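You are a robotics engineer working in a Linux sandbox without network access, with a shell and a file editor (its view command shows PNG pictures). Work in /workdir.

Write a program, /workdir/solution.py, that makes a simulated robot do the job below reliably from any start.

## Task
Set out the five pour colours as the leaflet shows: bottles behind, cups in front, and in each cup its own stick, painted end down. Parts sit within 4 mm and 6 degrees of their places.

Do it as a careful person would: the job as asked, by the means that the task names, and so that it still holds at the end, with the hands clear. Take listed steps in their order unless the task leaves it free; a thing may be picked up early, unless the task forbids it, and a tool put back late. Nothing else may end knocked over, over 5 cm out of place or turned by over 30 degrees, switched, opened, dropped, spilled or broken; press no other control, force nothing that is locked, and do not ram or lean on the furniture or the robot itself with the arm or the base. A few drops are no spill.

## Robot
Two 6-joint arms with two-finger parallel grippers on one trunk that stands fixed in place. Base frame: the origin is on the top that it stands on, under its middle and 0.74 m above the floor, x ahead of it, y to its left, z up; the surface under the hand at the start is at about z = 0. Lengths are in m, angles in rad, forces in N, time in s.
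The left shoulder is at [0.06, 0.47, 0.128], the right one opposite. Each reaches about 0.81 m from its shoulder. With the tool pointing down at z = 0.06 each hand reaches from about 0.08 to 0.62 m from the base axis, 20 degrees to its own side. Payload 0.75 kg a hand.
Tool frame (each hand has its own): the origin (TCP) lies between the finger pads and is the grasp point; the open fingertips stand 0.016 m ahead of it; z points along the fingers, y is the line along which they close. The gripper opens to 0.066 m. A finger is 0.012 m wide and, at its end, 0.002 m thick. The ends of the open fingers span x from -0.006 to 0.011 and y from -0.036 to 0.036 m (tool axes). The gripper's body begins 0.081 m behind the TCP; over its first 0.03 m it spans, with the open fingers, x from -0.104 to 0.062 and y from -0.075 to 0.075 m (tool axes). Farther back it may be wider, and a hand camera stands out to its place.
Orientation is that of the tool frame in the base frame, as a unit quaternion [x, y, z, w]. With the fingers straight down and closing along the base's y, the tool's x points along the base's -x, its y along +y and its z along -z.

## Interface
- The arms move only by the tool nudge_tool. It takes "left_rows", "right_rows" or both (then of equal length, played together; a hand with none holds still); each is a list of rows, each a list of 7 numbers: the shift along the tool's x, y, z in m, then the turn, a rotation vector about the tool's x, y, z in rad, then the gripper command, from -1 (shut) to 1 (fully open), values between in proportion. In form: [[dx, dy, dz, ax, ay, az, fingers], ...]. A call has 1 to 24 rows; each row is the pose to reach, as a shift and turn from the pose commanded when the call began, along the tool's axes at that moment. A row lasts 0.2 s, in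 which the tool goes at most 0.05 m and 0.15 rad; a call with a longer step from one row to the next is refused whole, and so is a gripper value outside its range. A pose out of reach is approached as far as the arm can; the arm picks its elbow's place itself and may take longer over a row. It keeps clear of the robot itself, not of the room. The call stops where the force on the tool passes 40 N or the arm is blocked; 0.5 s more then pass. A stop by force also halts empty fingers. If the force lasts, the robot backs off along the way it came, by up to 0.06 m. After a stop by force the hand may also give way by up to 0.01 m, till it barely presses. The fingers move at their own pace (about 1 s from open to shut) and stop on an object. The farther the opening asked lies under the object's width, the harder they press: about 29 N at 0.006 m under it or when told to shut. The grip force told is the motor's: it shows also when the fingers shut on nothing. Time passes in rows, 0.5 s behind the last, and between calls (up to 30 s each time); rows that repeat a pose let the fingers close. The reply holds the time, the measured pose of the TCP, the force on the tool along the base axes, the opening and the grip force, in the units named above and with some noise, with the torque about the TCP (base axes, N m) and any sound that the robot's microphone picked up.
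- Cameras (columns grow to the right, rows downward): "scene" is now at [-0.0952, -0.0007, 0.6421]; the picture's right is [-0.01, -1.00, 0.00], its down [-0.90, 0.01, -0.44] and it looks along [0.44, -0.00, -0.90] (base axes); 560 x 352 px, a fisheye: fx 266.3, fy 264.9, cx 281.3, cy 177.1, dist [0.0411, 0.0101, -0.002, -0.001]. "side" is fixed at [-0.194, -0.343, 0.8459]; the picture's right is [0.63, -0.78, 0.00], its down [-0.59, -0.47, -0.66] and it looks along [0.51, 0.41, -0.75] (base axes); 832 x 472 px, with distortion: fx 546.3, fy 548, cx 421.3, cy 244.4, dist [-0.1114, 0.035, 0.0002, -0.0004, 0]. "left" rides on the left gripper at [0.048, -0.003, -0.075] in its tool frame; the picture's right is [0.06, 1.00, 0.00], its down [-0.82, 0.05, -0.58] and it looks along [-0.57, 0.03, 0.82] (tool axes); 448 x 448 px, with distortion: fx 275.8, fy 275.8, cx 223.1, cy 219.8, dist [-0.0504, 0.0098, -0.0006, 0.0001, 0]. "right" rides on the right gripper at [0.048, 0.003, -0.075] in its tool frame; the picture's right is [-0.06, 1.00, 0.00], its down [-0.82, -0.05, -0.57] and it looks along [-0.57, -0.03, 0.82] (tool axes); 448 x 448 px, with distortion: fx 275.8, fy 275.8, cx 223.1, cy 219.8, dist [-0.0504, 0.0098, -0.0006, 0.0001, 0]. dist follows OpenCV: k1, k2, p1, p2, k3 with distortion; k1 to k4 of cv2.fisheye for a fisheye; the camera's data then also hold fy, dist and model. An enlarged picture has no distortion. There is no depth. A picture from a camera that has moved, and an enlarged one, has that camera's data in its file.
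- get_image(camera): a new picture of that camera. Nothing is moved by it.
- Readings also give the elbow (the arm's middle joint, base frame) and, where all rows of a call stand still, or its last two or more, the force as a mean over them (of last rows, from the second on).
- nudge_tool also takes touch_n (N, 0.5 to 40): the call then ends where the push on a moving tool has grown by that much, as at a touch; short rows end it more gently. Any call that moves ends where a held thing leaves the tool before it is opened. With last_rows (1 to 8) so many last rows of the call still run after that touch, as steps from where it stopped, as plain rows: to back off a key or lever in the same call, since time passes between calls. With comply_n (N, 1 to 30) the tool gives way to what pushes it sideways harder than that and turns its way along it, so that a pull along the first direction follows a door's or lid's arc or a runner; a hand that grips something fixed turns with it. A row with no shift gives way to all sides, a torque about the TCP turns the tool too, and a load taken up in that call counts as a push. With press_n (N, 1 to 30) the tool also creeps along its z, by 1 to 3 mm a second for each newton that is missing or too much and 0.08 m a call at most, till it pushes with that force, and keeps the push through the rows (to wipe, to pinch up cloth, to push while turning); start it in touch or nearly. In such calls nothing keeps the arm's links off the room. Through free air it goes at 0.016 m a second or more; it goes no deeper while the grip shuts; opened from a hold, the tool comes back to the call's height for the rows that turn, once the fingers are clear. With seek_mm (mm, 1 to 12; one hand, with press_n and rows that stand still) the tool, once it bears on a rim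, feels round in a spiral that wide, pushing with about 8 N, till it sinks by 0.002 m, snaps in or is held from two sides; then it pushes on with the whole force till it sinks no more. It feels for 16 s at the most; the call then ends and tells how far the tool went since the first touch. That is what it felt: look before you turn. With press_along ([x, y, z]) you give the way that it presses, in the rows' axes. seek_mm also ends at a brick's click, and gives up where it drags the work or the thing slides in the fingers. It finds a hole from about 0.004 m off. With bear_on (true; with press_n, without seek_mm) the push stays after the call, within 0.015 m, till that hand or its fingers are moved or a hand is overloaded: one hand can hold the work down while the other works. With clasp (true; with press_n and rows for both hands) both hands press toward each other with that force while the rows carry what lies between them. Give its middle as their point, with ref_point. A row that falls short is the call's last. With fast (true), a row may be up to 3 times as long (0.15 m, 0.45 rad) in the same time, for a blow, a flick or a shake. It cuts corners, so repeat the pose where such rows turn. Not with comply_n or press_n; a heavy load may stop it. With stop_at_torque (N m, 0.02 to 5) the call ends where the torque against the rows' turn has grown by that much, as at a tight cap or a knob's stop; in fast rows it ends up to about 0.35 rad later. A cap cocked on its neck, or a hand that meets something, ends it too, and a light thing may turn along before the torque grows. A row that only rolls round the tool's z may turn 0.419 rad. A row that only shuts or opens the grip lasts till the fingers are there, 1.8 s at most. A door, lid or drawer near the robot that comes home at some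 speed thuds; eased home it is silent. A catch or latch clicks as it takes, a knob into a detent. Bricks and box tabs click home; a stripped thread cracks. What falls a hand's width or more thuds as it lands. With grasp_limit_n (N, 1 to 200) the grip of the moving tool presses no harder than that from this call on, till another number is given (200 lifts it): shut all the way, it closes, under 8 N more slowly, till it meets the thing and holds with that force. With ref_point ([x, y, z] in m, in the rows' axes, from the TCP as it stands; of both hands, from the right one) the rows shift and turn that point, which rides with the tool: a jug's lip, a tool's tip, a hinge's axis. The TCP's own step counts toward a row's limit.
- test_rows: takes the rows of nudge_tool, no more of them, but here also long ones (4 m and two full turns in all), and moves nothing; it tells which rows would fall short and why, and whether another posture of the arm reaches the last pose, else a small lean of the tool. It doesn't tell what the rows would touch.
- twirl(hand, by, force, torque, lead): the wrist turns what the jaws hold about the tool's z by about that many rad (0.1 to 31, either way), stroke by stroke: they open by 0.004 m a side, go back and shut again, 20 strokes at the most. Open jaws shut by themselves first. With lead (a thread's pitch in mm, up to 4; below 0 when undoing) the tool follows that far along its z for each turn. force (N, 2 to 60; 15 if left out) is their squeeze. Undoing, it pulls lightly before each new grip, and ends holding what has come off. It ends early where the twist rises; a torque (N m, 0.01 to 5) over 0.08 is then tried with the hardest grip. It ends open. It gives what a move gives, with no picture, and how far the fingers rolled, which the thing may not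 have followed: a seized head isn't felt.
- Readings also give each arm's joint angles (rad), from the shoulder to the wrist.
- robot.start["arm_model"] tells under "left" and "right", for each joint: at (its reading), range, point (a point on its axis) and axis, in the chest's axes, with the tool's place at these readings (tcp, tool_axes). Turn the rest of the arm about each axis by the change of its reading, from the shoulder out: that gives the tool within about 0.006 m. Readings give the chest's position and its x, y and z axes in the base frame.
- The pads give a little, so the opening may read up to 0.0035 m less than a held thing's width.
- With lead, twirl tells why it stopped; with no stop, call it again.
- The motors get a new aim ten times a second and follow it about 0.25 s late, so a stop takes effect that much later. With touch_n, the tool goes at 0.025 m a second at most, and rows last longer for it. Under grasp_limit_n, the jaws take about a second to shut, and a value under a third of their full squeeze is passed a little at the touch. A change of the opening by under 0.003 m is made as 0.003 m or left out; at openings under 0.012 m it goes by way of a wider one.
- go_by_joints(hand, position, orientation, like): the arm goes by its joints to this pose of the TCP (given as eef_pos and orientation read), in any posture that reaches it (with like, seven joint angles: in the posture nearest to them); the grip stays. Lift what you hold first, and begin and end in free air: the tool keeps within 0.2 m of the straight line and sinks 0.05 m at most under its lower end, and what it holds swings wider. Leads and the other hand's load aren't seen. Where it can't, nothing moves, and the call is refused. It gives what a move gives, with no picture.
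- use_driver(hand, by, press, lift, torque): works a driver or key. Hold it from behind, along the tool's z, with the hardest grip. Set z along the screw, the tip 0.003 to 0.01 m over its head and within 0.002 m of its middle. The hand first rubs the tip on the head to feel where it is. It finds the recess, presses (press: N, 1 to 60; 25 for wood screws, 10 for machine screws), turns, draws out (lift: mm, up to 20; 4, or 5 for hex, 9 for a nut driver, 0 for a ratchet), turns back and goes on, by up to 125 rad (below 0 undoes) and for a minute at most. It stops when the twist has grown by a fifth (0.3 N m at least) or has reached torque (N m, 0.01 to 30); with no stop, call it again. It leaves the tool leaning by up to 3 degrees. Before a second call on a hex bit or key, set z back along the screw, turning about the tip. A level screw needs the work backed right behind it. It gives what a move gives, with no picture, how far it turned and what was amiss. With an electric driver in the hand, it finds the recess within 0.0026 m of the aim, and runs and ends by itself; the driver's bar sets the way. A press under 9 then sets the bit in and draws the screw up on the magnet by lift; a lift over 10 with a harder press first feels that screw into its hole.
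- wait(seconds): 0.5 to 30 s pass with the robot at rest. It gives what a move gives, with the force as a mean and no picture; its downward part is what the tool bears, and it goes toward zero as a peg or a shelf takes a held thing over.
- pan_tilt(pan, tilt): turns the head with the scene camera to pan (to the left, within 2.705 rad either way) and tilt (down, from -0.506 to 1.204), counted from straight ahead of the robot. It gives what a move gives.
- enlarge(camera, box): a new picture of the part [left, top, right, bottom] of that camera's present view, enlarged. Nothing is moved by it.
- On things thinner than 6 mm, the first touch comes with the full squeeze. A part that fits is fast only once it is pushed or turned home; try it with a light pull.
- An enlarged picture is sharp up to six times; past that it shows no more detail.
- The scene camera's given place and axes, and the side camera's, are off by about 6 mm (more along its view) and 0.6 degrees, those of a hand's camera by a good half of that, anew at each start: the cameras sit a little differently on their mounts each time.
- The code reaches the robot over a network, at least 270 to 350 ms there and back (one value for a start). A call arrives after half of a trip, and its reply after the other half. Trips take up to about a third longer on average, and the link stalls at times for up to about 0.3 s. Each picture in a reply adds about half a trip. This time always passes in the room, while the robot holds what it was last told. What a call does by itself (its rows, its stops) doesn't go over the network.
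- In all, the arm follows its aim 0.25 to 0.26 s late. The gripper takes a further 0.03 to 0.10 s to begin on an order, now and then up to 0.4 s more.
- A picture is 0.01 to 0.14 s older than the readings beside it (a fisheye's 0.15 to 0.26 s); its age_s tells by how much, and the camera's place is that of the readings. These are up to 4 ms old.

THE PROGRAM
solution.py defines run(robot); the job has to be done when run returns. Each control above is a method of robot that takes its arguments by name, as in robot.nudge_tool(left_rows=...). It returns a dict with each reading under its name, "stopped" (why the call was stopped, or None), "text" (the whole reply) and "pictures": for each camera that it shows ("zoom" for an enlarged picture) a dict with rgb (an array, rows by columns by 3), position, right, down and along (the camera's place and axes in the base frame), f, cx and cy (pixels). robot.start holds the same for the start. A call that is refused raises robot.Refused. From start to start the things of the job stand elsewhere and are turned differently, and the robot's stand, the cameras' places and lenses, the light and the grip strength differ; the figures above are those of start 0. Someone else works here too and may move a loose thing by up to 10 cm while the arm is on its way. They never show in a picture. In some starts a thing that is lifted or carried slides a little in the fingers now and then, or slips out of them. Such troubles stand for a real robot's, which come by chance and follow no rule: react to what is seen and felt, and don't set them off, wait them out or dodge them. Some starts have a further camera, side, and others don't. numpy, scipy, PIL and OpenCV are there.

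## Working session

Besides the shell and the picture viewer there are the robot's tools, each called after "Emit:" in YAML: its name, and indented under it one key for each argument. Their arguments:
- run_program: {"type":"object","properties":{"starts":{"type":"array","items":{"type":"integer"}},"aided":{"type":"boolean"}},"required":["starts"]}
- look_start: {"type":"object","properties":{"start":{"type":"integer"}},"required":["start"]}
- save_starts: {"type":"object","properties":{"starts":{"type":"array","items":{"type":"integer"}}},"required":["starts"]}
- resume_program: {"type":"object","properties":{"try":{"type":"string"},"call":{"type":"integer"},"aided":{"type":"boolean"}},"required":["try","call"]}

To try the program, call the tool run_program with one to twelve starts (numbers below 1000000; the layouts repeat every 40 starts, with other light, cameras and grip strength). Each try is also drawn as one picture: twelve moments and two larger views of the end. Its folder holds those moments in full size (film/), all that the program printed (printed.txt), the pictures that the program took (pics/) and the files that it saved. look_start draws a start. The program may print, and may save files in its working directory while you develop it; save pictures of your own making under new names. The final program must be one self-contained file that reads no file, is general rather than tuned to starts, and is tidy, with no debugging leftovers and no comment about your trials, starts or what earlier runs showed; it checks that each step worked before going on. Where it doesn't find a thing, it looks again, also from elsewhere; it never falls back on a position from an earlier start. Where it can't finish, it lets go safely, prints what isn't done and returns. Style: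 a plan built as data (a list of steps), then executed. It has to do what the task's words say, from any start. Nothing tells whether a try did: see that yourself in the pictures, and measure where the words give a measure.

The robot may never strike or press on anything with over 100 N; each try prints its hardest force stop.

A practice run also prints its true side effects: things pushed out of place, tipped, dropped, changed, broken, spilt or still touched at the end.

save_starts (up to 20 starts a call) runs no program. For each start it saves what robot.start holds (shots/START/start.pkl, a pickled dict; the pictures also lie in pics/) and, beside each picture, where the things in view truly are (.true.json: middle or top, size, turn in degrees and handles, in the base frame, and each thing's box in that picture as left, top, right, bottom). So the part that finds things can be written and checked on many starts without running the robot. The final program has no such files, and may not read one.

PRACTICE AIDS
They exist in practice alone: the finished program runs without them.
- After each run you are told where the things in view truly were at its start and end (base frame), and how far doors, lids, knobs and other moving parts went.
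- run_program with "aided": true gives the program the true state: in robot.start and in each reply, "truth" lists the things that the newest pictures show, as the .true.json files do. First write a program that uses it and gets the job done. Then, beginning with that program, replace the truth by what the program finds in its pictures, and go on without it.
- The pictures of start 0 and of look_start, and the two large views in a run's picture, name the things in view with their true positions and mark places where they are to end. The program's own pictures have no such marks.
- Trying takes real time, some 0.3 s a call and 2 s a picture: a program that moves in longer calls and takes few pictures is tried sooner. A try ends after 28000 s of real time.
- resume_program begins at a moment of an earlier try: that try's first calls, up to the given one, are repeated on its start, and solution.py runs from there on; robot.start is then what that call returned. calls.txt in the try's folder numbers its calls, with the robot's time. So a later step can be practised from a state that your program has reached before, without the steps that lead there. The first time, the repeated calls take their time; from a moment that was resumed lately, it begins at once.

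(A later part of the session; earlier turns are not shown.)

```bash
cd /workdir/dev; cat src/60_finding.py
```

```text
# ---------------------------------------------------------------- finding things

HEAD_POSES = [(0.2, 0.92), (0.6, 0.95), (-0.3, 0.95)]
WORK_DEPTH = 0.665
Match = namedtuple("Match", "score thing T view uv")


class Head:
    def __init__(self, robot):
        self.robot, self.mount, self.wide = robot, np.eye(4), None

    def view(self, picture):
        return View(picture, camera_pose(picture) @ self.mount, self.wide and self.wide.white)

    def face(self, pan, tilt):
        self.robot.pan_tilt(pan=pan, tilt=tilt)
        self.look()

    def look(self):
        self.wide = self.view(self.robot.get_image(camera="scene")["pictures"]["scene"])
        return self.wide

    def zoom(self, point, radius):
        point = np.asarray(point, float)
        half = int(np.clip(radius * self.wide.f[0] / norm(point - self.wide.eye), 46, self.wide.size.min() / 2 - 2))
        centre = np.clip(self.wide.px(point), half, self.wide.size - 1 - half).astype(int)
        corners = np.r_[centre - half, centre + half].tolist()
        return self.view(self.robot.enlarge(camera="scene", box=corners)["pictures"]["zoom"])


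def flat_poses(xs, ys, yaws):
    x, y, yaw = grid(xs, ys, yaws).T
    return pose(np.c_[x, y, np.zeros_like(x)], about(Z, yaw))


def find_tray(view, around, reach):
    """The tray's pose as that picture has it, within reach of a point; or None."""
    guesses = flat_poses(around[0] + steps(reach[0], 0.005), around[1] + steps(reach[1], 0.005), steps(0.2, 0.025))
    T = best_on_rings(view, guesses, ring_middles())
    fit = fit_outline(view, tray_outline, T, T, [0.01] * 5 + [0.1], reaches=(5, 4, 3, 2, 1.5))
    return fit.T if fit.share > 0.6 else None


def find_card(view):
    """The leaflet's pose, or None."""
    edges = card_outline(None)
    points, across = (np.concatenate([edge[i][::2] for edge in edges]) for i in (0, 2))
    light = cv2.GaussianBlur(view.map("light"), (0, 0), 1.5)
    guesses = flat_poses(np.arange(0.44, 0.72, 0.007), np.arange(-0.2, 0.42, 0.007), steps(0.5, 0.035))
    scores = []
    for part in np.array_split(guesses, 60):
        inside, outside = (view.px(apply(part, points + side * 0.008 * across)) for side in (-1, 1))
        scores.append((np.clip(sample(light, inside) - sample(light, outside), -0.1, 0.2) * view.holds(outside)).sum(1))
    T = guesses[np.concatenate(scores).argmax()]
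    fit = fit_outline(view, card_outline, T, T, [0.02, 0.02, 0.003, 0.005, 0.01, 0.1], reaches=(8, 5, 3, 2))
    return fit.T if fit.share > 0.5 else None


def read_card(view, card):
    """The colours from left to right, or None if the leaflet's pictures do not agree on them."""
    places = np.array([np.linspace(left, right, 5) for left, right in CARD_ROWS])
    uv = view.px(apply(card, on_card(places[:, :, None] + grid(steps(0.004, 0.001), steps(0.004, 0.001)))))
    votes = np.stack([sample(view.paint(colour), uv).mean((0, 2)) for colour in PAINTS], 1)
    columns, colours = linear_sum_assignment(-votes)
    agreed = (votes.argmax(1) == colours) & (votes[columns, colours] > 0.1)
    return [list(PAINTS)[i] for i in colours] if agreed.sum() >= 4 else None


def paint_blobs(view, paint, least):
    """The middles of the largest patches of paint; least is an area in square metres."""
    mask = cv2.morphologyEx((paint > 0.5).astype(np.uint8), cv2.MORPH_OPEN, np.ones((2, 2)))
    _, _, stats, middles = cv2.connectedComponentsWithStats(mask)
    largest = 1 + np.argsort(-stats[1:, cv2.CC_STAT_AREA])[:8]
    return [middles[i] for i in largest
            if stats[i, cv2.CC_STAT_AREA] > least * view.scale(view.on_level(middles[i], 0.03)) ** 2]


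def climb(score, T):
    """Slides a pose over the table, and turns it unless it is upright, for as long as the score grows."""
    best, turning = score(T), lean_of(T) > 0.2
    for size in (0.006, 0.003, 0.0015):
        for _ in range(6):
            middle = pose(apply(T, Z * 0.04))
            tries = [shifted(T, way * size) for way in (X, -X, Y, -Y)]
            tries += [middle @ pose(R=turn(Z * way * 35 * size)) @ inv(middle) @ T for way in (-1, 1) if turning]
            scores = [score(guess) for guess in tries]
            if max(scores) <= best:
                break
            best, T = max(scores), tries[int(np.argmax(scores))]
    return T


def fallen_poses(view, uv, thing):
    """Groups of like poses in which the thing lies or leans with its paint at that pixel."""
    for slopes in [0], [-0.6, -0.3], [0.3, 0.55], [0.8, 1.1]:
        heading, slope, level = grid(np.arange(24) * np.pi / 12, slopes, PAINT_LEVELS[thing.kind]).T
        R = about(Z, heading) @ about(Y, -slope) @ thing.lying()[:3, :3]
        yield from np.split(pose(view.on_level(uv, 0.03) - R[:, :, 2] * level[:, None], R), 6)


def slides(tool, T, reach, step):
    """The poses to which a thing may have slid and swung from T between the fingers."""
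    x, z, pitch = grid(steps(0.75 * reach, step), steps(reach, step), steps(20 * reach, 20 * step)).T
    return tool @ pose(np.c_[x, 0 * x, z], about(Y, pitch)) @ inv(tool) @ T


def vessel_in_hand(view, thing, tool, hold, hands):
    """The best fit of a held bottle or cup in the hand's picture: as it was, slid a little, or slid far."""
    def near(T, reach, step, span):
        return snap(view, thing.outline, slides(tool, T, reach, step), hands + thing.own_blockers(T), span)

    def refit(T, reaches=(3, 2, 1.5)):
        spread = [0.004, 0.0006, 0.004, 0.006, 0.08, 0.006]
        return fit_outline(view, thing.outline, T, tool, spread, hands + thing.own_blockers(T), reaches)

    drop, pitch = grid(np.arange(0, 0.055, 0.004), steps(0.8, 0.1)).T
    far, mask = tool @ pose(R=about(Y, pitch)) @ hold @ pose(-np.outer(drop, Z)), 1 - view.map("robot")
    rough = refit(max(far, key=lambda T: likeness(view, thing, T, mask)[0]), (12, 8, 5))
    fit = refit(near(tool @ hold, 0.002, 0.0005, 1))
    for rival in refit(near(near(tool @ hold, 0.012, 0.0012, 2), 0.002, 0.0005, 1)), refit(rough.T, (5, 3, 2, 1.5)):
        fit = rival if rival.share > fit.share + 0.05 and rival.matched > fit.matched else fit
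    return fit


def stick_in_hand(view, stick, tool, hold, hands):
    """The best fit of a held stick in the head's picture, which may be some millimetres off the arm's reckoning."""
    def refit(T):
        shifts = grid(steps(0.0035, 0.0005), steps(0.0035, 0.0005), [0]) @ view.T[:3, :3].T
        T = snap(view, stick.outline, shifted(T, shifts), hands, 1)
        return fit_outline(view, stick.outline, T, tool, [0.002, 0.002, 0.002, 0.015, 0.04, 0.015], hands)

    fit = refit(tool @ hold)
    rival = refit(snap(view, stick.outline, slides(tool, tool @ hold, 0.016, 0.0013), hands, 2))
    return rival if rival.share > fit.share + 0.08 and rival.matched > fit.matched else fit


class Scene:
    """What has been seen of the table, in axes in which it is level; a thing's T is None while held or lost."""

    def __init__(self, head):
        self.head = head
        self.things = {(kind, colour): Thing(kind, colour) for kind in PAINT_LEVELS for colour in PAINTS}
        self.tray = self.rack = self.card = self.order = None

    def loose_solids(self, *without):
        return [solid for thing in self.things.values() if thing.T is not None and thing not in without
                for solid in thing.solids()]

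    def solids(self, *without, hollow=False):
        solids = [box(np.eye(4), [0.3, 0, -0.5], [2, 2, 0.5]), cylinder(np.eye(4), 0, 0.8, 0.05)]
        solids += [box(np.eye(4), [WORK_DEPTH + 0.5, 0, 0], [0.5, 2, 2])] + self.loose_solids(*without)
        solids += [] if self.tray is None else tray_solids(self.tray, hollow)
        solids += [] if self.card is None else card_solids(self.card)
        return solids + ([] if self.rack is None else [box(self.rack, Z * RACK_TOP / 2, [*RACK_HALF, RACK_TOP / 2])])

    def floor(self, spot):
        on_tray = (abs(apply(inv(self.tray), spot)[:2]) < BOARD_HALF).all()
        return spot * [1, 1, 0] + Z * BOARD_TOP * on_tray

    def lost(self):
        return [thing for thing in self.things.values() if thing.T is None]

    def survey(self):
        for pan, tilt in HEAD_POSES:
            self.head.face(pan, tilt)
            if self.tray is None:
                self.level()
            if self.tray is not None:
                if self.order is None:
                    self.read_leaflet()
                self.scan()
            if self.order and not self.lost():
                break
        if self.order is None:
            raise Trouble("the tray or the leaflet was not found")

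    def place_rack(self):
        """The rack is taken to be under the sticks that stand in it."""
        feet = [thing.T[:3, 3] for thing in self.things.values()
                if thing.kind == "stick" and thing.T is not None and lean_of(thing.T) < 0.2]
        if feet:
            self.rack = pose((np.min(feet, 0) + np.max(feet, 0)) / 2 * [1, 1, 0], self.tray[:3, :3])

    def level(self):
        """Finds the tray, and corrects the head camera's mount so that the tray lies flat on the table."""
        rough = find_tray(self.head.zoom([0.3, 0.1, 0], 0.42), (0.3, 0.1), (0.1, 0.16))
        if rough is not None:
            view = self.head.zoom(rough[:3, 3], 0.24)
            seen = find_tray(view, rough[:3, 3], (0.015, 0.015))
            if seen is not None:
                self.tray = pose(seen[:3, 3] * [1, 1, 0], swing(seen[:3, 2], Z) @ seen[:3, :3])
                self.head.mount = self.head.mount @ inv(view.T) @ self.tray @ inv(seen) @ view.T
                self.head.look()

    def read_leaflet(self):
        card = find_card(self.head.zoom([0.62, 0.1, 0.12], 0.5))
        if card is not None:
            view = self.head.zoom(apply(card, on_card([0, CARD_LENGTH / 2])), 0.24)
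            self.card = fit_outline(view, card_outline, card, card, [0.005] * 5 + [0.02], reaches=(5, 3, 2)).T
            self.order = read_card(view, self.card)

    def unexplained(self, view, colour):
        """Marks the pixels in which no known thing of that colour is."""
        known = [solid for thing in self.things.values() if thing.colour == colour and thing.T is not None
                 for solid in thing.solids()]
        return cv2.erode(silhouettes(view, known), np.ones((3, 3)))

    def matches(self, view, colour, fallen):
        """For each patch of that paint which no known thing accounts for, the lost things and poses that may explain it."""
        unexplained = self.unexplained(view, colour)
        paint = view.paint(colour) * unexplained
        for uv, thing in itertools.product(paint_blobs(view, paint, 8e-5), self.lost()):
            spot = view.on_level(uv, 0.04)
            if thing.colour != colour or not (0 < spot[0] < WORK_DEPTH and abs(spot[1]) < 0.75) or self.printed(view, uv):
                continue
            mask = uncovered(view, self.loose_solids(), spot) * unexplained

            def score(T):
                overlap, in_sight = likeness(view, thing, T, mask, paint)
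                return overlap * min(in_sight + 0.3, 1)

            for guesses in [self.standing_poses(view, uv, thing), *(fallen_poses(view, uv, thing) if fallen else [])]:
                guess = max(guesses, key=score)
                for T in self.resting_poses(view, thing, climb(score, guess)) if score(guess) > 0.15 else []:
                    fit = self.refit(view, thing, T)
                    value = np.sqrt(score(fit.T) * fit.matched / (fit.visible + 30)) * self.credibility(thing, fit.T)
                    yield Match(value, thing, fit.T, view, uv)

    def printed(self, view, uv):
        """Whether that pixel shows one of the leaflet's pictures."""
        if self.card is None:
            return False
        corners = on_card([(0.2, 0.035), (-0.2, 0.035), (-0.2, CARD_LENGTH), (0.2, CARD_LENGTH)])
        outline = view.px(apply(self.card, corners)).astype(np.float32)
        return cv2.pointPolygonTest(outline, tuple(map(float, uv)), False) > 0 and view.on_level(uv, 0.07)[0] > self.card[0, 3]

    def standing_poses(self, view, uv, thing):
        feet = [self.floor(view.on_level(uv, z + self.floor(view.on_level(uv, z))[2])) for z in PAINT_LEVELS[thing.kind]]
        return [pose(foot + Z * RACK_FLOOR * (thing.kind == "stick"), self.tray[:3, :3]) for foot in feet]

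    def gaps(self, thing, T):
        """How far the thing, at each of these poses, is from touching anything else."""
        spheres = thing.spheres()
        return (distance(apply(T, spheres[:, :3]), self.solids(thing, hollow=True)) - spheres[:, 3]).min(-1)

    def resting_poses(self, view, thing, T):
        """Where along the line of sight the thing can rest: on the first thing that it meets, or flat on the ground."""
        if lean_of(T) < 0.2:
            return [T]
        way = shifted(T, np.outer(np.arange(-0.12, 0.09, 0.001), unit(apply(T, 0.05 * Z) - view.eye)))
        first = way[(self.gaps(thing, way) < -0.002).argmax()]
        flat = [each for each in way if abs(self.height(thing, each)) < 0.0005 and self.at_rest(thing, each)]
        return flat[:1] + ([] if self.at_rest(thing, first) else [first])

    def credibility(self, thing, T):
        """A thing rests on something without reaching into it, and rather on the ground than on other things."""
        if lean_of(T) < 0.2 and self.at_rest(thing, T):
            return 1.0
        return (1 if self.at_rest(thing, T) else 0.88) * (-0.005 < self.gaps(thing, T) < 0.008)

    def height(self, thing, T):
        """How far the thing is above where it would stand, or lie flat, on the table or the board."""
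        return T[2, 3] - self.floor(apply(T, 0.05 * Z))[2] - (thing.lying()[2, 3] if lean_of(T) > 0.8 else 0)

    def at_rest(self, thing, T):
        """Whether the thing stands, or lies flat, right on the table or the board."""
        flat = abs(lean_of(T) - lean_of(thing.lying())) < 0.08 and abs(self.height(thing, T)) < 0.005
        return flat or lean_of(T) < 0.15 and self.height(thing, T) < 0.01

    def search(self, views, fallen=False, bars=(0.5, 0.4)):
        """Gives lost things the poses of their best matches; the surest come first, as they explain and hide others."""
        for bar in bars:
            for colour in {thing.colour for thing in self.lost()}:
                found = [match for view in views for match in self.matches(view, colour, fallen) if match.score > bar]
                for match in sorted(found, key=lambda match: -match.score):
                    if match.thing.T is None and sample(self.unexplained(match.view, colour), match.uv) > 0.5:
                        match.thing.T = match.T

    def scan(self, fallen=False):
        self.search([self.head.zoom([0.33, y, 0.03], 0.29) for y in (0.45, 0.1, -0.25)], fallen, (0.5, 0.4, 0.33))

    def refit(self, view, thing, T):
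        """Fits the thing's outline, moving it only as far as the way it rests allows."""
        if not self.at_rest(thing, T):
            spread = [0.008] * 3 + [0.2] * 3
        elif lean_of(T) > 0.8:
            spread = [0.005, 0.005, 0.001, 0.01, 0.01, 0.15]
        elif thing.kind == "stick":
            spread = [0.004, 0.004, 0.001, 0.06, 0.02, 0.02]
        else:
            spread = [0.005, 0.005, 0.0015] + [0.008] * 3
        solids = self.solids(thing)[3:] + thing.own_blockers(T)
        return fit_outline(view, thing.outline, T, pose(T[:3, 3]), spread, solids, (5, 3, 2, 1.5))

    def measure(self, view, thing, T, reach):
        """The thing's pose, if the picture shows it within reach of T."""
        guesses = shifted(T, grid(steps(reach, 0.001), steps(reach, 0.001), [0]))
        fit = self.refit(view, thing, snap(view, thing.outline, guesses, self.solids(thing)[3:] + thing.own_blockers(T)))
        overlap, _ = likeness(view, thing, fit.T, uncovered(view, self.loose_solids(thing), fit.T[:3, 3]))
        return fit.T if fit.share > 0.35 and overlap > 0.15 else None

    def in_cup(self, stick):
        cup = self.things["cup", stick.colour].T
        return stick.kind == "stick" and cup is not None and norm((stick.T - cup)[:2, 3]) < CUP_FOOT_R

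    def measure_in_cup(self, stick, cup=None):
        """The stick's pose, if the head sees it lean on the rim of its own cup or that one; to the left is tried first."""
        cup = cup or self.things["cup", stick.colour]
        view = self.head.zoom(apply(cup.T, Z * 0.07), 0.2)
        rim = fit_outline(view, cup.outline, cup.T, cup.T, [0.002] * 3 + [0.001] * 3, tray_solids(self.tray))
        foot, solids, fits = pose(rim.T[:3, 3], self.tray[:3, :3]), cup.solids()[:1], []
        heading, aside, lean = grid(steps(0.18, 0.03), steps(0.06, 0.03), STICK_LEAN + 0.03 + steps(0.06, 0.02)).T
        guesses = pose(R=about(Z, heading)) @ pose(STICK_REST, about(Y, aside)) @ pose(-STICK_REST) @ leaning_stick(lean)
        for sector in np.radians([0, *np.outer(np.arange(20, 181, 20), [1, -1]).ravel()]):
            T = snap(view, stick.outline, foot @ pose(R=about(Z, sector)) @ guesses, solids, 1)
            fits.append(fit_outline(view, stick.outline, T, T, [0.002] * 3 + [0.02, 0.02, 0.1], solids))
            if cup.colour != stick.colour and likeness(view, stick, fits[-1].T, silhouettes(view, cup.solids()))[0] < 0.2:
                fits.pop()
            elif not sector and fits[0].share > 0.6:
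                break
        best = max(fits, key=lambda fit: fit.share, default=None)
        return shifted(best.T, (cup.T - rim.T)[:3, 3]) if best and best.share > 0.6 else None

    def absent(self, view, thing, hands):
        """Whether the picture shows the thing's place clearly, but not the thing."""
        mask = uncovered(view, self.loose_solids(thing) + hands, apply(thing.T, Z * 0.04))
        overlap, in_sight = likeness(view, thing, thing.T, mask)
        return in_sight > 0.6 and overlap < 0.2

    def review(self, hands):
        """Looks whether everything is still where it was; gives the things that are not, found anew or lost."""
        wide, moved = self.head.look(), []
        for thing in self.things.values():
            if thing.T is not None and not self.in_cup(thing) and self.absent(wide, thing, hands):
                view = self.head.zoom(apply(thing.T, Z * 0.04), 0.19)
                if self.absent(view, thing, hands):
                    thing.T = None
                    self.search([view], fallen=True)
                    moved.append(thing)
        return moved
```

```bash
cd /workdir/dev; cat src/70_planning.py
```

```text
# ---------------------------------------------------------------- planning grasps and routes

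# How a thing is handled: at what heights, how slanted, how turned and how deep in the fingers it may be gripped,
# from how far the hand closes in, how wide it opens to take and to leave it, how wide the grip and how hard;
# and, for a thing too flat to be aimed at, from what height the fingertips feel their way down to it.
Handling = namedtuple("Handling", "heights tilts spin depth approach take leave width squeeze hover", defaults=[0])
STANDING = {
    "bottle": Handling([0.062], (0, 10, 20, 30, 40, 50, 60, 75), 0, 0, 0.065, 0.056, 0.048, 0.031, 16),
    "cup": Handling([0.058], (0, 10, 20, 30, 45, 60), 0, 0, 0.05, 0.066, 0.066, 0.051, 7),
    "stick": Handling([0.098], (0, 15, -15, 30, -30, 45, -45, 55, -55), 90, 0.006, 0.05, 0.026, 0.03, 0.002, 20),
}
STEEP = np.outer([45, 55, 65, 78, 90, 105, 125], [1, -1]).ravel()
LYING = {
    "bottle": Handling([0.06, 0.072, 0.045, 0.025], STEEP, 0, 0.009, 0.065, 0.047, 0.047, 0.031, 16),
    "cup": Handling([0.056, 0.04], STEEP, 0, 0.004, 0.05, 0.066, 0.066, 0.049, 7),
    "stick": Handling([0.088, 0.102, 0.07, 0.05, 0.03, 0.012], STEEP, 0, 0.015, 0.05, 0.027, 0.027, 0.013, 20, 0.009),
}
GIVING = STANDING["stick"]._replace(heights=[0.054], tilts=(62, -62, 70, -70))
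TAKING = STANDING["stick"]._replace(heights=[0.104])

# Where a thing is to stand, and the shift from there to where it hovers before it is set down.
Goal = namedtuple("Goal", "T way_in")
Choice = namedtuple("Choice", "cost arm grasp how", defaults=[None] * 3)
FAIR_COST = {"bottle": 1.2, "cup": 1.2, "stick": 3.2}


def cheapest(choices):
    return min(choices, key=lambda choice: choice.cost, default=Choice(np.inf))


def handling(thing, T):
    return (STANDING if lean_of(T) < 0.8 else LYING)[thing.kind]


def grasps_of(how):
    """Each grasp as the tool's pose in the thing's axes, with what it costs; a positive tilt lowers the hand's camera."""
    for height, tilt in itertools.product(how.heights, np.radians(how.tilts)):
        R = about(Z, np.radians(how.spin)) @ DOWN @ about(Y, -tilt)
        grasp = pose(Z * height - X * np.sign(tilt) * how.hover, R) @ pose([-PAD_X, 0, -how.depth])
        yield grasp, 1.5 * tilt ** 2 + 30 * abs(height - how.heights[0])


def centred(hold):
    """A thing's pose in tool axes, with its axis brought into the plane midway between the fingers."""
    axis = hold[:3, 2]
    return pose(hold[:3, 3] * [1, 0, 1], swing(axis, unit(axis * [1, 0, 1])) @ hold[:3, :3])


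def spins(kind):
    """The turns about its own axis that leave a thing as it was."""
    count = 2 if kind == "stick" else 36
    return pose(R=about(Z, np.arange(count) * 2 * np.pi / count))


def lift_of(thing, T):
    """The shift that takes a thing clear of what it stands in."""
    on_tray = T[2, 3] > BOARD_TOP - 0.003
    if thing.kind == "stick":
        return Z * (0.08 if on_tray else 0.045)
    return Z * (0.045 if on_tray or lean_of(T) > 0.8 else 0.025)


def station_costs(arm, tools, approach, way_in, opening, solids):
    """What it costs to have the hand at each of these poses, coming along its axis and leaving by way_in."""
    way = [tools @ pose(-Z * approach * share) for share in (0, 0.5, 1)] + [shifted(tools, way_in)]
    q = arm.joints_for(np.stack(way, 1))
    room, costs = leeway(q).min(1), np.full(len(tools), np.inf)
    near = room > -0.06
    if near.any():
        gap = arm.clearance(q[near], hand_spheres(opening), solids).min(1)
        strain = np.interp(room[near], [-0.06, 0.03, 0.3], [4, 0.27, 0]) + abs(q[near, 0]) @ [0, 0, 0, 0.08, 0, 0.1]
        strain += sum(0.5 * np.exp(-(norm((q[near] - mishap) * JOINT_LEVERS).min(1) / 0.06) ** 2) for mishap in arm.mishaps)
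        costs[near] = np.where(gap > 0, strain + 0.02 / np.clip(gap, 1e-3, 0.025) - 0.8, np.inf)
    return costs


def station(arm, kind, goal, grasp, opening, solids):
    """The best way round the thing's axis for this grasp at that goal."""
    grasps = spins(kind) @ grasp
    costs = station_costs(arm, goal.T @ grasps, STANDING[kind].approach, goal.way_in, opening, solids)
    return Choice(costs.min(), arm, grasps[costs.argmin()])


def grips(arms, thing, T, how, solids):
    """The arms and grasps that can take the thing from T, cheapest first."""
    choices = []
    for arm, (grasp, cost) in itertools.product(arms, grasps_of(how)):
        choice = station(arm, thing.kind, Goal(T, lift_of(thing, T)), grasp, how.take, solids)
        if choice.cost < np.inf:
            choices.append(choice._replace(cost=choice.cost + cost, how=how))
    return sorted(choices, key=lambda choice: choice.cost)


def transfer(choices, thing, goal, solids):
    """The best of these grips with which to leave the thing at the goal."""
    best = Choice(np.inf)
    for choice in choices:
        if choice.cost < best.cost:
            cost = choice.cost + station(choice.arm, thing.kind, goal, choice.grasp, choice.how.leave, solids).cost
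            best = cheapest([best, choice._replace(cost=cost)])
    return best


def free_spots(thing, near, solids, lying):
    """Open places on the table between the arms, easiest first; a thing that is to lie points its top at a shoulder."""
    spots = grid(np.arange(0.11, 0.5, 0.02), np.arange(-0.24, 0.42, 0.02), [0.0])
    gap = distance(spots + 0.011 * Z, [solid for solid in solids if solid.half[2] < 0.4 or solid.radius])
    reach = cdist(spots, np.array(list(SHOULDERS.values())) * [1, 1, 0]).max(1)
    costs = reach + 2 * np.maximum(0.075 - gap, 0) + 0.1 * norm(spots - near)
    room, chosen = 0.068 if lying else STANDING[thing.kind].width / 2 + 0.02, []
    for i in np.argsort(costs):
        if gap[i] > room and all(norm(spots[i] - spot) > 0.035 for spot in chosen):
            chosen.append(spots[i])
    if not lying:
        return [Goal(pose(spot), 0.02 * Z) for spot in chosen[:8]]
    flat = shifted(thing.lying(), Z * LYING[thing.kind].hover / 2 - X * 0.05)
    return [Goal(pose(spot, about(Z, np.arctan2(*(shoulder - spot)[1::-1]))) @ flat, 0.02 * Z)
            for spot in chosen[:8] for shoulder in SHOULDERS.values()]


def relay(arms, thing, goal, solids, first_leg):
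    """The best first leg to an open place from which the thing can be brought on: standing, or else lying the right way."""
    best = Choice(np.inf), None
    for lying in [True] if thing.kind == "stick" else [False, True]:
        for spot in free_spots(thing, goal.T[:3, 3], solids, lying) if best[0].cost > 8 else []:
            choice = first_leg(spot)
            onward = Goal(pose(spot.T[:3, 3] * [1, 1, 0]), spot.way_in) if lying and thing.kind != "stick" else goal
            if choice.cost < best[0].cost:
                how = handling(thing, spot.T)
                again = grips(arms, thing, spot.T, how._replace(heights=how.heights[:1]), solids)
                cost = choice.cost + transfer(again, thing, onward, solids).cost + 0.8
                best = (choice._replace(cost=cost), spot) if cost < best[0].cost else best
            if best[0].cost < (11 if lying else 1.5):
                break
    return best


def meeting(giver, hold, taker, goal, solids):
    """Where the giver is to offer the stick that it has at hold, and the taker's choice of grasp there."""
    how, best = TAKING, (Choice(np.inf), None)
    x, y, z, yaw, lean = grid([0.16, 0.23, 0.3], np.arange(-0.16, 0.1, 0.05), [0.06, 0.1, 0.14],
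                              [-0.4, 0, 0.4, np.pi - 0.4, np.pi, np.pi + 0.4], [-0.3, 0, 0.3]).T
    places = pose(np.c_[x, y, z], about(X, lean) @ about(Z, yaw))
    giving = station_costs(giver, places @ inv(hold), how.approach, 0 * Z, how.leave, solids) + 3 * z + abs(lean) / 3
    giving[distance(places[:, :3, 3], solids) < 0.025] = np.inf
    places, giving = places[giving < np.inf], giving[giving < np.inf]
    spheres = hand_spheres(how.take)
    for either, slant in grasps_of(how) if len(places) else []:
        leaving = station(taker, "stick", goal, either, how.leave, solids).cost + slant / 1.5
        for grasp in spins("stick") @ either:
            gap = (distance(apply(grasp, spheres[:, :3]), gripper_solids(inv(hold), how.leave)) - spheres[:, 3]).min()
            if gap > 0.003 and leaving < best[0].cost:
                costs = giving + station_costs(taker, places @ grasp, how.approach, 0.03 * Z, how.take, solids)
                cost = costs.min() + leaving + 0.02 / min(gap, 0.025) - 0.8
                if cost < best[0].cost:
                    best = Choice(cost, taker, grasp, how), places[costs.argmin()]
    return best


def route(arm, target, solids, margin):
    """Postures between which the arm can go straight by its joints to the target pose, keeping that margin if it can."""
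    ends = np.array([arm.q, arm.joints_for(target)])
    spheres, poses = arm.spheres(), arm.pose_at(ends)
    gaps = arm.clearance(ends, spheres, solids)

    def clear(q):
        allowed = (gaps - 0.002 + 0.25 * cdist(arm.pose_at(q)[:, :3, 3], poses[:, :3, 3])).min(1)
        return arm.clearance(q, spheres, solids) >= np.minimum(allowed, margin)

    sideways = np.r_[[0 * Z], circle(0, 0.06, 8), circle(0, 0.14, 8)]
    detours = np.concatenate([sideways + z * Z for z in (0, 0.025, 0.05, 0.08, 0.12, 0.18)])[1:]
    bends = grid([0], [-0.1, -0.25], [-0.1, 0, 0.15], [-0.3, 0, 0.3], [-0.3, 0], [0])
    vias = np.concatenate([np.r_[arm.joints_for(shifted(T, detours)), q + bends] for T, q in zip(poses, ends)])
    stops = np.r_[ends, vias[(leeway(vias) > 0) & clear(vias)]]
    heights = np.maximum(arm.pose_at(stops)[:, 2, 3] - poses[:, 2, 3].min(), 0)
    costs = 0.02 + cdist(*[stops * JOINT_LEVERS] * 2) * (1 + (4 if arm.load else 0) * (heights[:, None] + heights))
    queue, reached = [(0.0, 0.0, [0])], set()
    while queue:
        _, cost, way = heapq.heappop(queue)
        if way[-1] in reached:
            continue
        leg = joint_line(*stops[([0] + way)[-2:]], 0.015)
        if clear(leg[len(leg) // 8::4]).all() and clear(leg).all():
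            if way[-1] == 1:
                return stops[way]
            reached.add(way[-1])
            for stop, step in enumerate(costs[way[-1]]):
                heapq.heappush(queue, (cost + step + 1.2 * costs[stop, 1], cost + step, way + [stop]))
    if margin < 0.015:
        raise Trouble(f"the {arm.side} arm finds no clear way")
    return route(arm, target, solids, 0.62 * margin)


def viewpoints(arm, tray, solids, count):
    """Tool poses, as unlike each other as may be, from which the hand's camera sees the tray."""
    column, tilt, heading, roll = grid(range(5), [0.15, 0.55], [-0.7, 0, 0.7], [-1.2, 0, 1.2]).T
    aims = apply(tray, np.outer((2 - column) * PITCH, Y))
    outward = np.arctan2(*(aims - SHOULDERS[arm.side])[:, 1::-1].T)
    R = about(Z, outward + heading) @ about(Y, -tilt) @ DOWN @ about(Z, roll)
    tools = pose(aims, R) @ pose([0.03, 0, -0.21])
    q = arm.joints_for(tools)
    good = (leeway(q) > 0.1) & (arm.clearance(q, arm.spheres(), solids) > 0.06)
    tools, q, first = tools[good], q[good], (abs(roll) + tilt + abs(heading) + norm(aims - SHOULDERS[arm.side]))[good]
    chosen = [int(first.argmin())] if good.any() else []
    while 0 < len(chosen) < min(count, len(q)):
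        chosen.append(int(cdist(q * JOINT_LEVERS, q[chosen] * JOINT_LEVERS).min(1).argmax()))
    return tools[chosen]
```

```bash
cd /workdir/dev; cat src/80_job.py
```

```text
# ---------------------------------------------------------------- the job

Step = namedtuple("Step", "kind colour column")
SETBACKS, ROUNDS = 5, 4
LOOKOUTS = [(0.3, 0.55), (0.5, 0.35), (0.25, 0.2), (0.45, 0.05)]


def make_plan(scene):
    """Bottles, then cups, then sticks, each in an order that keeps the hands clear of those set out before."""
    plan = [Step("bottle", scene.order[column], column) for column in (2, 3, 1, 4, 0)]
    plan += [Step("cup", scene.order[column], column) for column in (4, 3, 2, 1, 0)]
    sticks = [Step("stick", colour, column) for column, colour in enumerate(scene.order)]
    places = {step: scene.things[step[:2]].T for step in sticks}
    sticks.sort(key=lambda step: 0 if places[step] is None else places[step][1, 3])
    return plan + sticks[-1:] + sticks[:-1]


class Job:
    def __init__(self, robot):
        self.robot = robot
        self.arms = [Arm(robot, side) for side in SHOULDERS]
        self.head = Head(robot)
        self.scene = Scene(self.head)
        self.sought = []

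    def other(self, arm):
        return self.arms[1 - self.arms.index(arm)]

    def holder(self, thing):
        return next((arm for arm in self.arms if arm.load is thing), None)

    def obstacles(self, arm, *without):
        return self.scene.solids(*without) + self.other(arm).solids()

    def goal_of(self, step):
        tray, socket = self.scene.tray, socket_centre("bottle" if step.kind == "bottle" else "cup", step.column)
        if step.kind != "stick":
            return Goal(tray @ pose(socket), Z * (RINGS[step.kind].top - BOARD_TOP + 0.008))
        if self.is_done(step._replace(kind="cup")):
            socket[:2] = apply(inv(tray), self.scene.things["cup", step.colour].T[:3, 3])[:2]
        return Goal(tray @ pose(socket + [0, -0.002, 0.0015]) @ leaning_stick(), tray[:3, :3] @ [0, 0.012, 0.075])

    # ---- getting about

    def travel(self, arm, T, margin=0.022):
        stops = route(arm, T, self.obstacles(arm), margin)
        arm.follow(np.concatenate([np.r_[joint_line(a, b, 0.03), [b]] for a, b in zip(stops, stops[1:])]))
        if norm(arm.miss(T)) > 0.015:
            raise Trouble(f"the {arm.side} arm has not got to where it was sent")

    def park(self, *arms):
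        for arm in arms:
            T = pose(SHOULDERS[arm.side] * [0, 1.1, 0] + [0.25, 0, 0.28], DOWN)
            if norm(arm.miss(T)) > 0.05:
                self.travel(arm, T, 0.035)

    def prepare(self):
        self.park(*self.arms)
        if self.scene.order is None:
            self.scene.survey()
        for arm in self.arms:
            if len(arm.sightings) < 3:
                self.calibrate(arm)
                self.park(arm)
        return True

    def calibrate(self, arm):
        mounted = arm.find_fingers(arm.look())
        for T in viewpoints(arm, self.scene.tray, self.obstacles(arm), 9):
            self.travel(arm, T, 0.05)
            view = arm.look()
            mounted = mounted or arm.find_fingers(view)
            arm.learn(view, self.scene.tray, self.scene.loose_solids())
            if mounted and len(arm.sightings) >= 5:
                return
        if len(arm.sightings) < 3:
            raise Trouble(f"the {arm.side} hand's camera does not find the tray")

    # ---- looking

    def look_at_load(self, arm, view=None):
        """Finds again how the thing sits between the fingers; gives None if it is out of sight, else whether it is there."""
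        thing, T = arm.load, arm.T
        if thing.kind == "stick":
            # A stick is edge-on to the hand's camera, so the head looks at it.
            view = self.head.zoom(apply(T @ arm.hold, Z * STICK_L / 2), 0.1)
            hands = [solid for each in self.arms for solid in each.solids(loaded=False)]
            fit, least, enough = stick_in_hand(view, thing, T, centred(arm.hold), hands), 36, 0.6
        else:
            hands = gripper_solids(T, arm.width)[:-1]
            fit, least, enough = vessel_in_hand(view or arm.look(), thing, T, centred(arm.hold), hands), 24, 0.35
        if fit.visible < least:
            return None
        if fit.share > enough:
            arm.hold = inv(T) @ fit.T
        return fit.share > enough

    def review(self):
        moved = self.scene.review([solid for arm in self.arms for solid in arm.solids()])
        if moved:
            raise Trouble(f"{moved[0]} is not where it was")

    def lost(self):
        return [thing for thing in self.scene.things.values() if thing.T is None and not self.holder(thing)]

    def locate(self):
        """Looks for what is lost, with the head turned several ways and then with the hands' cameras."""
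        self.park(*self.arms)
        for stick, colour in itertools.product(self.lost(), PAINTS):
            cup = self.scene.things["cup", colour]
            if stick.kind == "stick" and stick.T is None and cup.T is not None:
                stick.T = self.scene.measure_in_cup(stick, cup)
        for pan, tilt in HEAD_POSES:
            if self.lost():
                self.head.face(pan, tilt)
                self.scene.scan(self.lost(), fallen=True)
        self.head.face(*HEAD_POSES[0])
        for arm in self.arms:
            for x, y in LOOKOUTS:
                if self.lost() and not arm.load:
                    arm.opening = FULL_OPEN
                    self.travel(arm, pose([x, y * np.sign(SHOULDERS[arm.side][1]), 0.27], DOWN), 0.04)
                    self.scene.search([arm.look()], self.lost(), fallen=True)
            self.park(arm)
        self.sought = self.lost()

    # ---- skills

    def approach(self, arm, T, choice):
        arm.opening = choice.how.take
        self.travel(arm, T @ choice.grasp @ pose(-Z * choice.how.approach))

    def take(self, arm, thing, T, choice):
        """From the pose before it, closes in on the thing that is at T and shuts the fingers on it."""
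        how, tool = choice.how, T @ choice.grasp
        arm.glide(tool @ pose(-Z * how.approach * 0.8), tool)
        arm.settle(tool, tool[:3, 2], 0.002)
        if norm(arm.miss(tool)) > 0.007:
            raise Trouble(f"the {arm.side} hand does not get to {thing}")
        if how.hover:
            arm.pinch(T[:3, 0] * np.sign(T[:3, 0] @ tool[:3, 2]), how.squeeze)
        else:
            arm.set_fingers(0, grasp_limit_n=how.squeeze)
        if abs(arm.width - how.width) > 0.007:
            raise Trouble(f"the fingers shut to {arm.width:.3f} m, which is not {thing}")
        arm.load, arm.hold, arm.how, thing.T = thing, centred(inv(arm.T) @ T), how, None

    def pick(self, thing, choice):
        arm = choice.arm
        self.park(self.other(arm))
        self.approach(arm, thing.T, choice)
        self.review()
        if thing.kind != "stick" or choice.how is LYING["stick"]:
            thing.T = self.scene.measure(arm.look(), thing, thing.T, 0.012)
            if thing.T is None:
                raise Trouble(f"{thing} is not where it was")
        lift = lift_of(thing, thing.T)
        self.take(arm, thing, thing.T, choice)
        arm.glide(shifted(arm.T, lift))
        if self.look_at_load(arm) is False:
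            raise Trouble(f"{thing} is not seen in the hand")

    def release(self, arm):
        arm.load = None
        arm.set_fingers(max(arm.how.leave, min(arm.width + 0.016, FULL_OPEN)))
        arm.glide(arm.T @ pose(-Z * arm.how.approach))

    def leave(self, arm):
        """Lets go of a thing that stands, and looks where it has come to rest."""
        thing, T = arm.load, arm.T @ arm.hold
        self.release(arm)
        if lean_of(T) > 0.8:
            thing.T = shifted(T, Z * (thing.lying()[2, 3] - T[2, 3]))
        elif thing.kind != "stick":
            upright = pose(self.scene.floor(T[:3, 3]), swing(T[:3, 2], Z) @ T[:3, :3])
            thing.T = self.scene.measure(arm.look(), thing, upright, 0.004)
        elif self.scene.things["cup", thing.colour].T is not None:
            self.park(*self.arms)
            thing.T = self.scene.measure_in_cup(thing)

    def lower(self, arm, poses):
        """Takes the load down through these poses; tells whether it got to the last without bearing on something."""
        for T in poses:
            arm.glide(T)
            if arm.miss(T, arm.hold[:3, 3])[2] < -0.006:
                return False
        return True

    def place(self, arm, goal, grasp):
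        """Sets the thing down at the goal; grasp tells from which side."""
        thing, target = arm.load, goal.T @ grasp @ arm.hold
        self.travel(arm, shifted(target @ inv(arm.hold), goal.way_in + 0.01 * Z))
        for attempt in range(4):
            view = arm.look()
            if self.look_at_load(arm, view) is False and thing.kind != "stick":
                raise Trouble(f"{thing} has shifted in the hand")
            arm.learn(view, self.scene.tray, self.scene.loose_solids() + thing.solids(arm.T @ arm.hold))
            T, foot = target @ inv(arm.hold), arm.hold[:3, 3]
            above = shifted(T, goal.way_in)
            if attempt and norm(arm.miss(above, foot)) < 0.004:
                break
            arm.glide(above)
        arm.settle(above, goal.way_in, 0.0018, foot)
        if not self.lower(arm, [shifted(T, goal.way_in / 2), T]):
            raise Trouble(f"{thing} does not go down")
        if thing.kind == "stick":
            arm.settle(T, goal.way_in, 0.0013, foot)
        self.leave(arm)

    def put_aside(self, arm):
        """Frees the hand by lowering what it holds onto an open part of the table until it bears."""
        ways = [True, False] if arm.load.kind == "stick" else [False, True]
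        for spot in (spot for lying in ways for spot in free_spots(arm.load, arm.T[:3, 3], self.scene.solids(), lying)):
            choice = self.leaving(arm, spot._replace(way_in=0.05 * Z))
            if choice.cost < np.inf:
                poses = shifted(spot.T @ choice.grasp, np.outer(np.linspace(0.05, 0, 6), Z))
                self.travel(arm, poses[0])
                self.lower(arm, poses[1:])
                return self.release(arm)
        raise Trouble(f"there is no open place to put {arm.load} down")

    def hand_over(self, giver, place, choice):
        taker, stick = choice.arm, giver.load
        self.travel(giver, place @ inv(giver.hold))
        if self.look_at_load(giver) is False:
            raise Trouble(f"{stick} is not seen in the hand")
        T = giver.T @ giver.hold
        self.approach(taker, T, choice)
        self.take(taker, stick, T, choice)
        self.release(giver)
        self.park(giver)
        if self.look_at_load(taker) is False:
            raise Trouble(f"{stick} is not seen in the hand")

    # ---- deciding

    def fetch(self, thing, goal):
        if thing.kind == "stick":
            self.park(*self.arms)
        self.review()
        if thing.kind == "stick" and not self.scene.in_cup(thing):
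            thing.T = self.scene.measure(self.head.zoom(apply(thing.T, Z * 0.05), 0.12), thing, thing.T, 0.005)
            if thing.T is None:
                raise Trouble(f"{thing} is not where it was")
        solids, how = self.scene.solids(thing), handling(thing, thing.T)
        choices = grips(self.arms, thing, thing.T, how, solids)
        choice = transfer(choices, thing, goal, solids)
        if choice.cost > FAIR_COST[thing.kind]:
            if how is STANDING["stick"]:
                giving = cheapest(grips(self.arms[1:], thing, thing.T, GIVING, solids))
                other = giving._replace(cost=giving.cost + 0.8)
            else:
                other, _ = relay(self.arms, thing, goal, solids, lambda spot: transfer(choices, thing, spot, solids))
            choice = cheapest([choice, other])
        if choice.cost < np.inf:
            self.pick(thing, choice)
        elif not self.make_room(thing):
            thing.T = None
            raise Trouble(f"no hand can get at {thing}")

    def make_room(self, thing):
        """Sets aside one of the bottles or empty cups that keep the hands from the thing; tells whether that may help."""
        scene, middle = self.scene, apply(thing.T, 0.05 * Z)
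        filled = [stick.colour for stick in scene.things.values() if stick.T is not None and scene.in_cup(stick)]
        others = [other for other in scene.things.values() if other is not thing and other.T is not None
                  and (other.kind == "bottle" or other.kind == "cup" and other.colour not in filled)]
        others.sort(key=lambda other: norm(other.T[:3, 3] - middle))
        for count in range(1, min(len(others), 4) + 1):
            if grips(self.arms, thing, thing.T, handling(thing, thing.T), scene.solids(thing, *others[:count])):
                other = others[count - 1]
                solids = scene.solids(other)
                choices = grips(self.arms, other, other.T, handling(other, other.T), solids)
                for spot in free_spots(other, middle, solids + [cylinder(pose(middle), -0.05, 0.05, 0.12)], False):
                    choice = transfer(choices, other, spot, solids)
                    if choice.cost < 8:
                        self.pick(other, choice)
                        self.place(choice.arm, spot, self.leaving(choice.arm, spot).grasp)
                        return True
        return False

    def leaving(self, arm, goal):
        return station(arm, arm.load.kind, goal, inv(arm.hold), arm.how.leave, self.obstacles(arm))

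    def deliver(self, arm, goal):
        """Sets the load down at the goal or, where that is too hard, passes it on."""
        self.park(self.other(arm))
        thing, choice, solids = arm.load, self.leaving(arm, goal), self.scene.solids()
        if thing.kind == "stick" and choice.cost > FAIR_COST["stick"]:
            taking, place = meeting(arm, arm.hold, self.other(arm), goal, solids)
            if taking.cost < choice.cost:
                return self.hand_over(arm, place, taking)
        if choice.cost > FAIR_COST[thing.kind]:
            aside, spot = relay(self.arms, thing, goal, solids, lambda spot: self.leaving(arm, spot))
            if aside.cost < choice.cost:
                choice, goal = aside, spot
        if choice.cost == np.inf:
            raise Trouble(f"there is no open place to put {thing} down")
        self.place(arm, goal, choice.grasp)

    def is_done(self, step):
        T, goal = self.scene.things[step[:2]].T, self.goal_of(step).T
        if T is None:
            return False
        shift, lean = (0.01, 0.2) if step.kind == "stick" else (0.005, 0.1)
        return norm(apply(T, 0.05 * Z) - apply(goal, 0.05 * Z)) < shift and norm(T[:3, 2] - goal[:3, 2]) < lean

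    def advance(self, step):
        """Does the next thing that the step needs; tells whether the step is done."""
        thing, goal = self.scene.things[step[:2]], self.goal_of(step)
        loaded = [arm for arm in self.arms if arm.load]
        if self.holder(thing):
            self.deliver(self.holder(thing), goal)
        elif loaded:
            self.put_aside(loaded[0])
        elif thing.T is None or set(self.lost()) - set(self.sought):
            self.locate()
            if thing.T is None:
                raise Trouble(f"{thing} is not found")
        else:
            self.fetch(thing, goal)
        return self.is_done(step)

    # ---- setbacks

    def recover(self):
        """Finds out what the hands still hold, and draws them back from whatever they are near."""
        replies = [self.robot.wait(seconds=0.5) for _ in range(5)]
        for arm in self.arms:
            arm.note(replies[-1])
            arm.mishaps.append(arm.q)
            arm.width = np.mean([reply[f"{arm.side}_grip_width"] for reply in replies])
            try:
                if arm.load and (arm.width > arm.how.width / 4 or arm.load.kind == "stick" and self.look_at_load(arm)):
                    self.secure(arm)
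                    continue
                arm.load = None
                if arm.opening == 0:
                    arm.set_fingers(min(arm.width + 0.025, FULL_OPEN))
                if arm.T[2, 3] < 0.17:
                    arm.glide(arm.T @ pose(-0.05 * Z))
            except (Trouble, self.robot.Refused) as trouble:
                print(f"While drawing back: {trouble}")

    def secure(self, arm):
        """Leaves the load where it is if it stands; else lifts it clear, and puts it aside if the hold is not seen."""
        stick, seen = arm.load.kind == "stick", self.look_at_load(arm)
        T = arm.T @ arm.hold
        height = T[2, 3] - self.scene.floor(T[:3, 3])[2]
        if seen and not stick and height < 0.004 and lean_of(T) < 0.15:
            return self.leave(arm)
        rise = (0.08 if stick else 0.04) - height
        if rise > 0.005:
            arm.glide(shifted(arm.T, min(rise, 0.045) * Z))
        if seen is False and not stick:
            self.put_aside(arm)

    def persist(self, what, action):
        """Repeats the action till it tells that it is finished, recovering from a few setbacks on the way."""
        setbacks = 0
        for _ in range(2 * SETBACKS):
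            try:
                if action():
                    return True
            except (Trouble, self.robot.Refused) as trouble:
                print(f"{what}: {trouble}")
                self.recover()
                setbacks += 1
                if setbacks == SETBACKS:
                    break
        return False

    def is_ready(self, step):
        """Whether a stick's cup is in its place, or nothing else is in the place of a bottle or cup."""
        if step.kind == "stick":
            return self.is_done(step._replace(kind="cup"))
        thing = self.scene.things[step[:2]]
        return distance(apply(self.goal_of(step).T, thing.spheres()[:, :3]), self.scene.loose_solids(thing)).min() > 0.002

    def carry_out(self, step):
        if not self.is_done(step) and self.is_ready(step):
            self.persist(f"{step.colour} {step.kind}", lambda: self.advance(step))

    def inspect(self):
        """Empties the hands, clears them away and looks the whole table over."""
        for arm in self.arms:
            if arm.load:
                self.put_aside(arm)
        self.park(*self.arms)
        self.scene.review([solid for arm in self.arms for solid in arm.solids()])
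        for thing in self.scene.things.values():
            if thing.T is not None and self.scene.in_cup(thing):
                thing.T = self.scene.measure_in_cup(thing)
        return True


def run(robot):
    job = Job(robot)
    if not job.persist("getting ready", job.prepare):
        print("Not done: nothing has been set out.")
        return
    plan = make_plan(job.scene)
    for attempt in range(ROUNDS):
        for step in plan:
            # Sticks would be in the way of bottles and cups, so those that are missing get a second try first.
            missing = any(other.kind != "stick" and not job.is_done(other) for other in plan)
            if attempt or step.kind != "stick" or not missing:
                job.carry_out(step)
        job.persist("looking over", job.inspect)
        undone = [step for step in plan if not job.is_done(step)]
        if not undone:
            break
    for step in undone:
        print(f"Not done: the {step.colour} {step.kind} is not in its place.")
```

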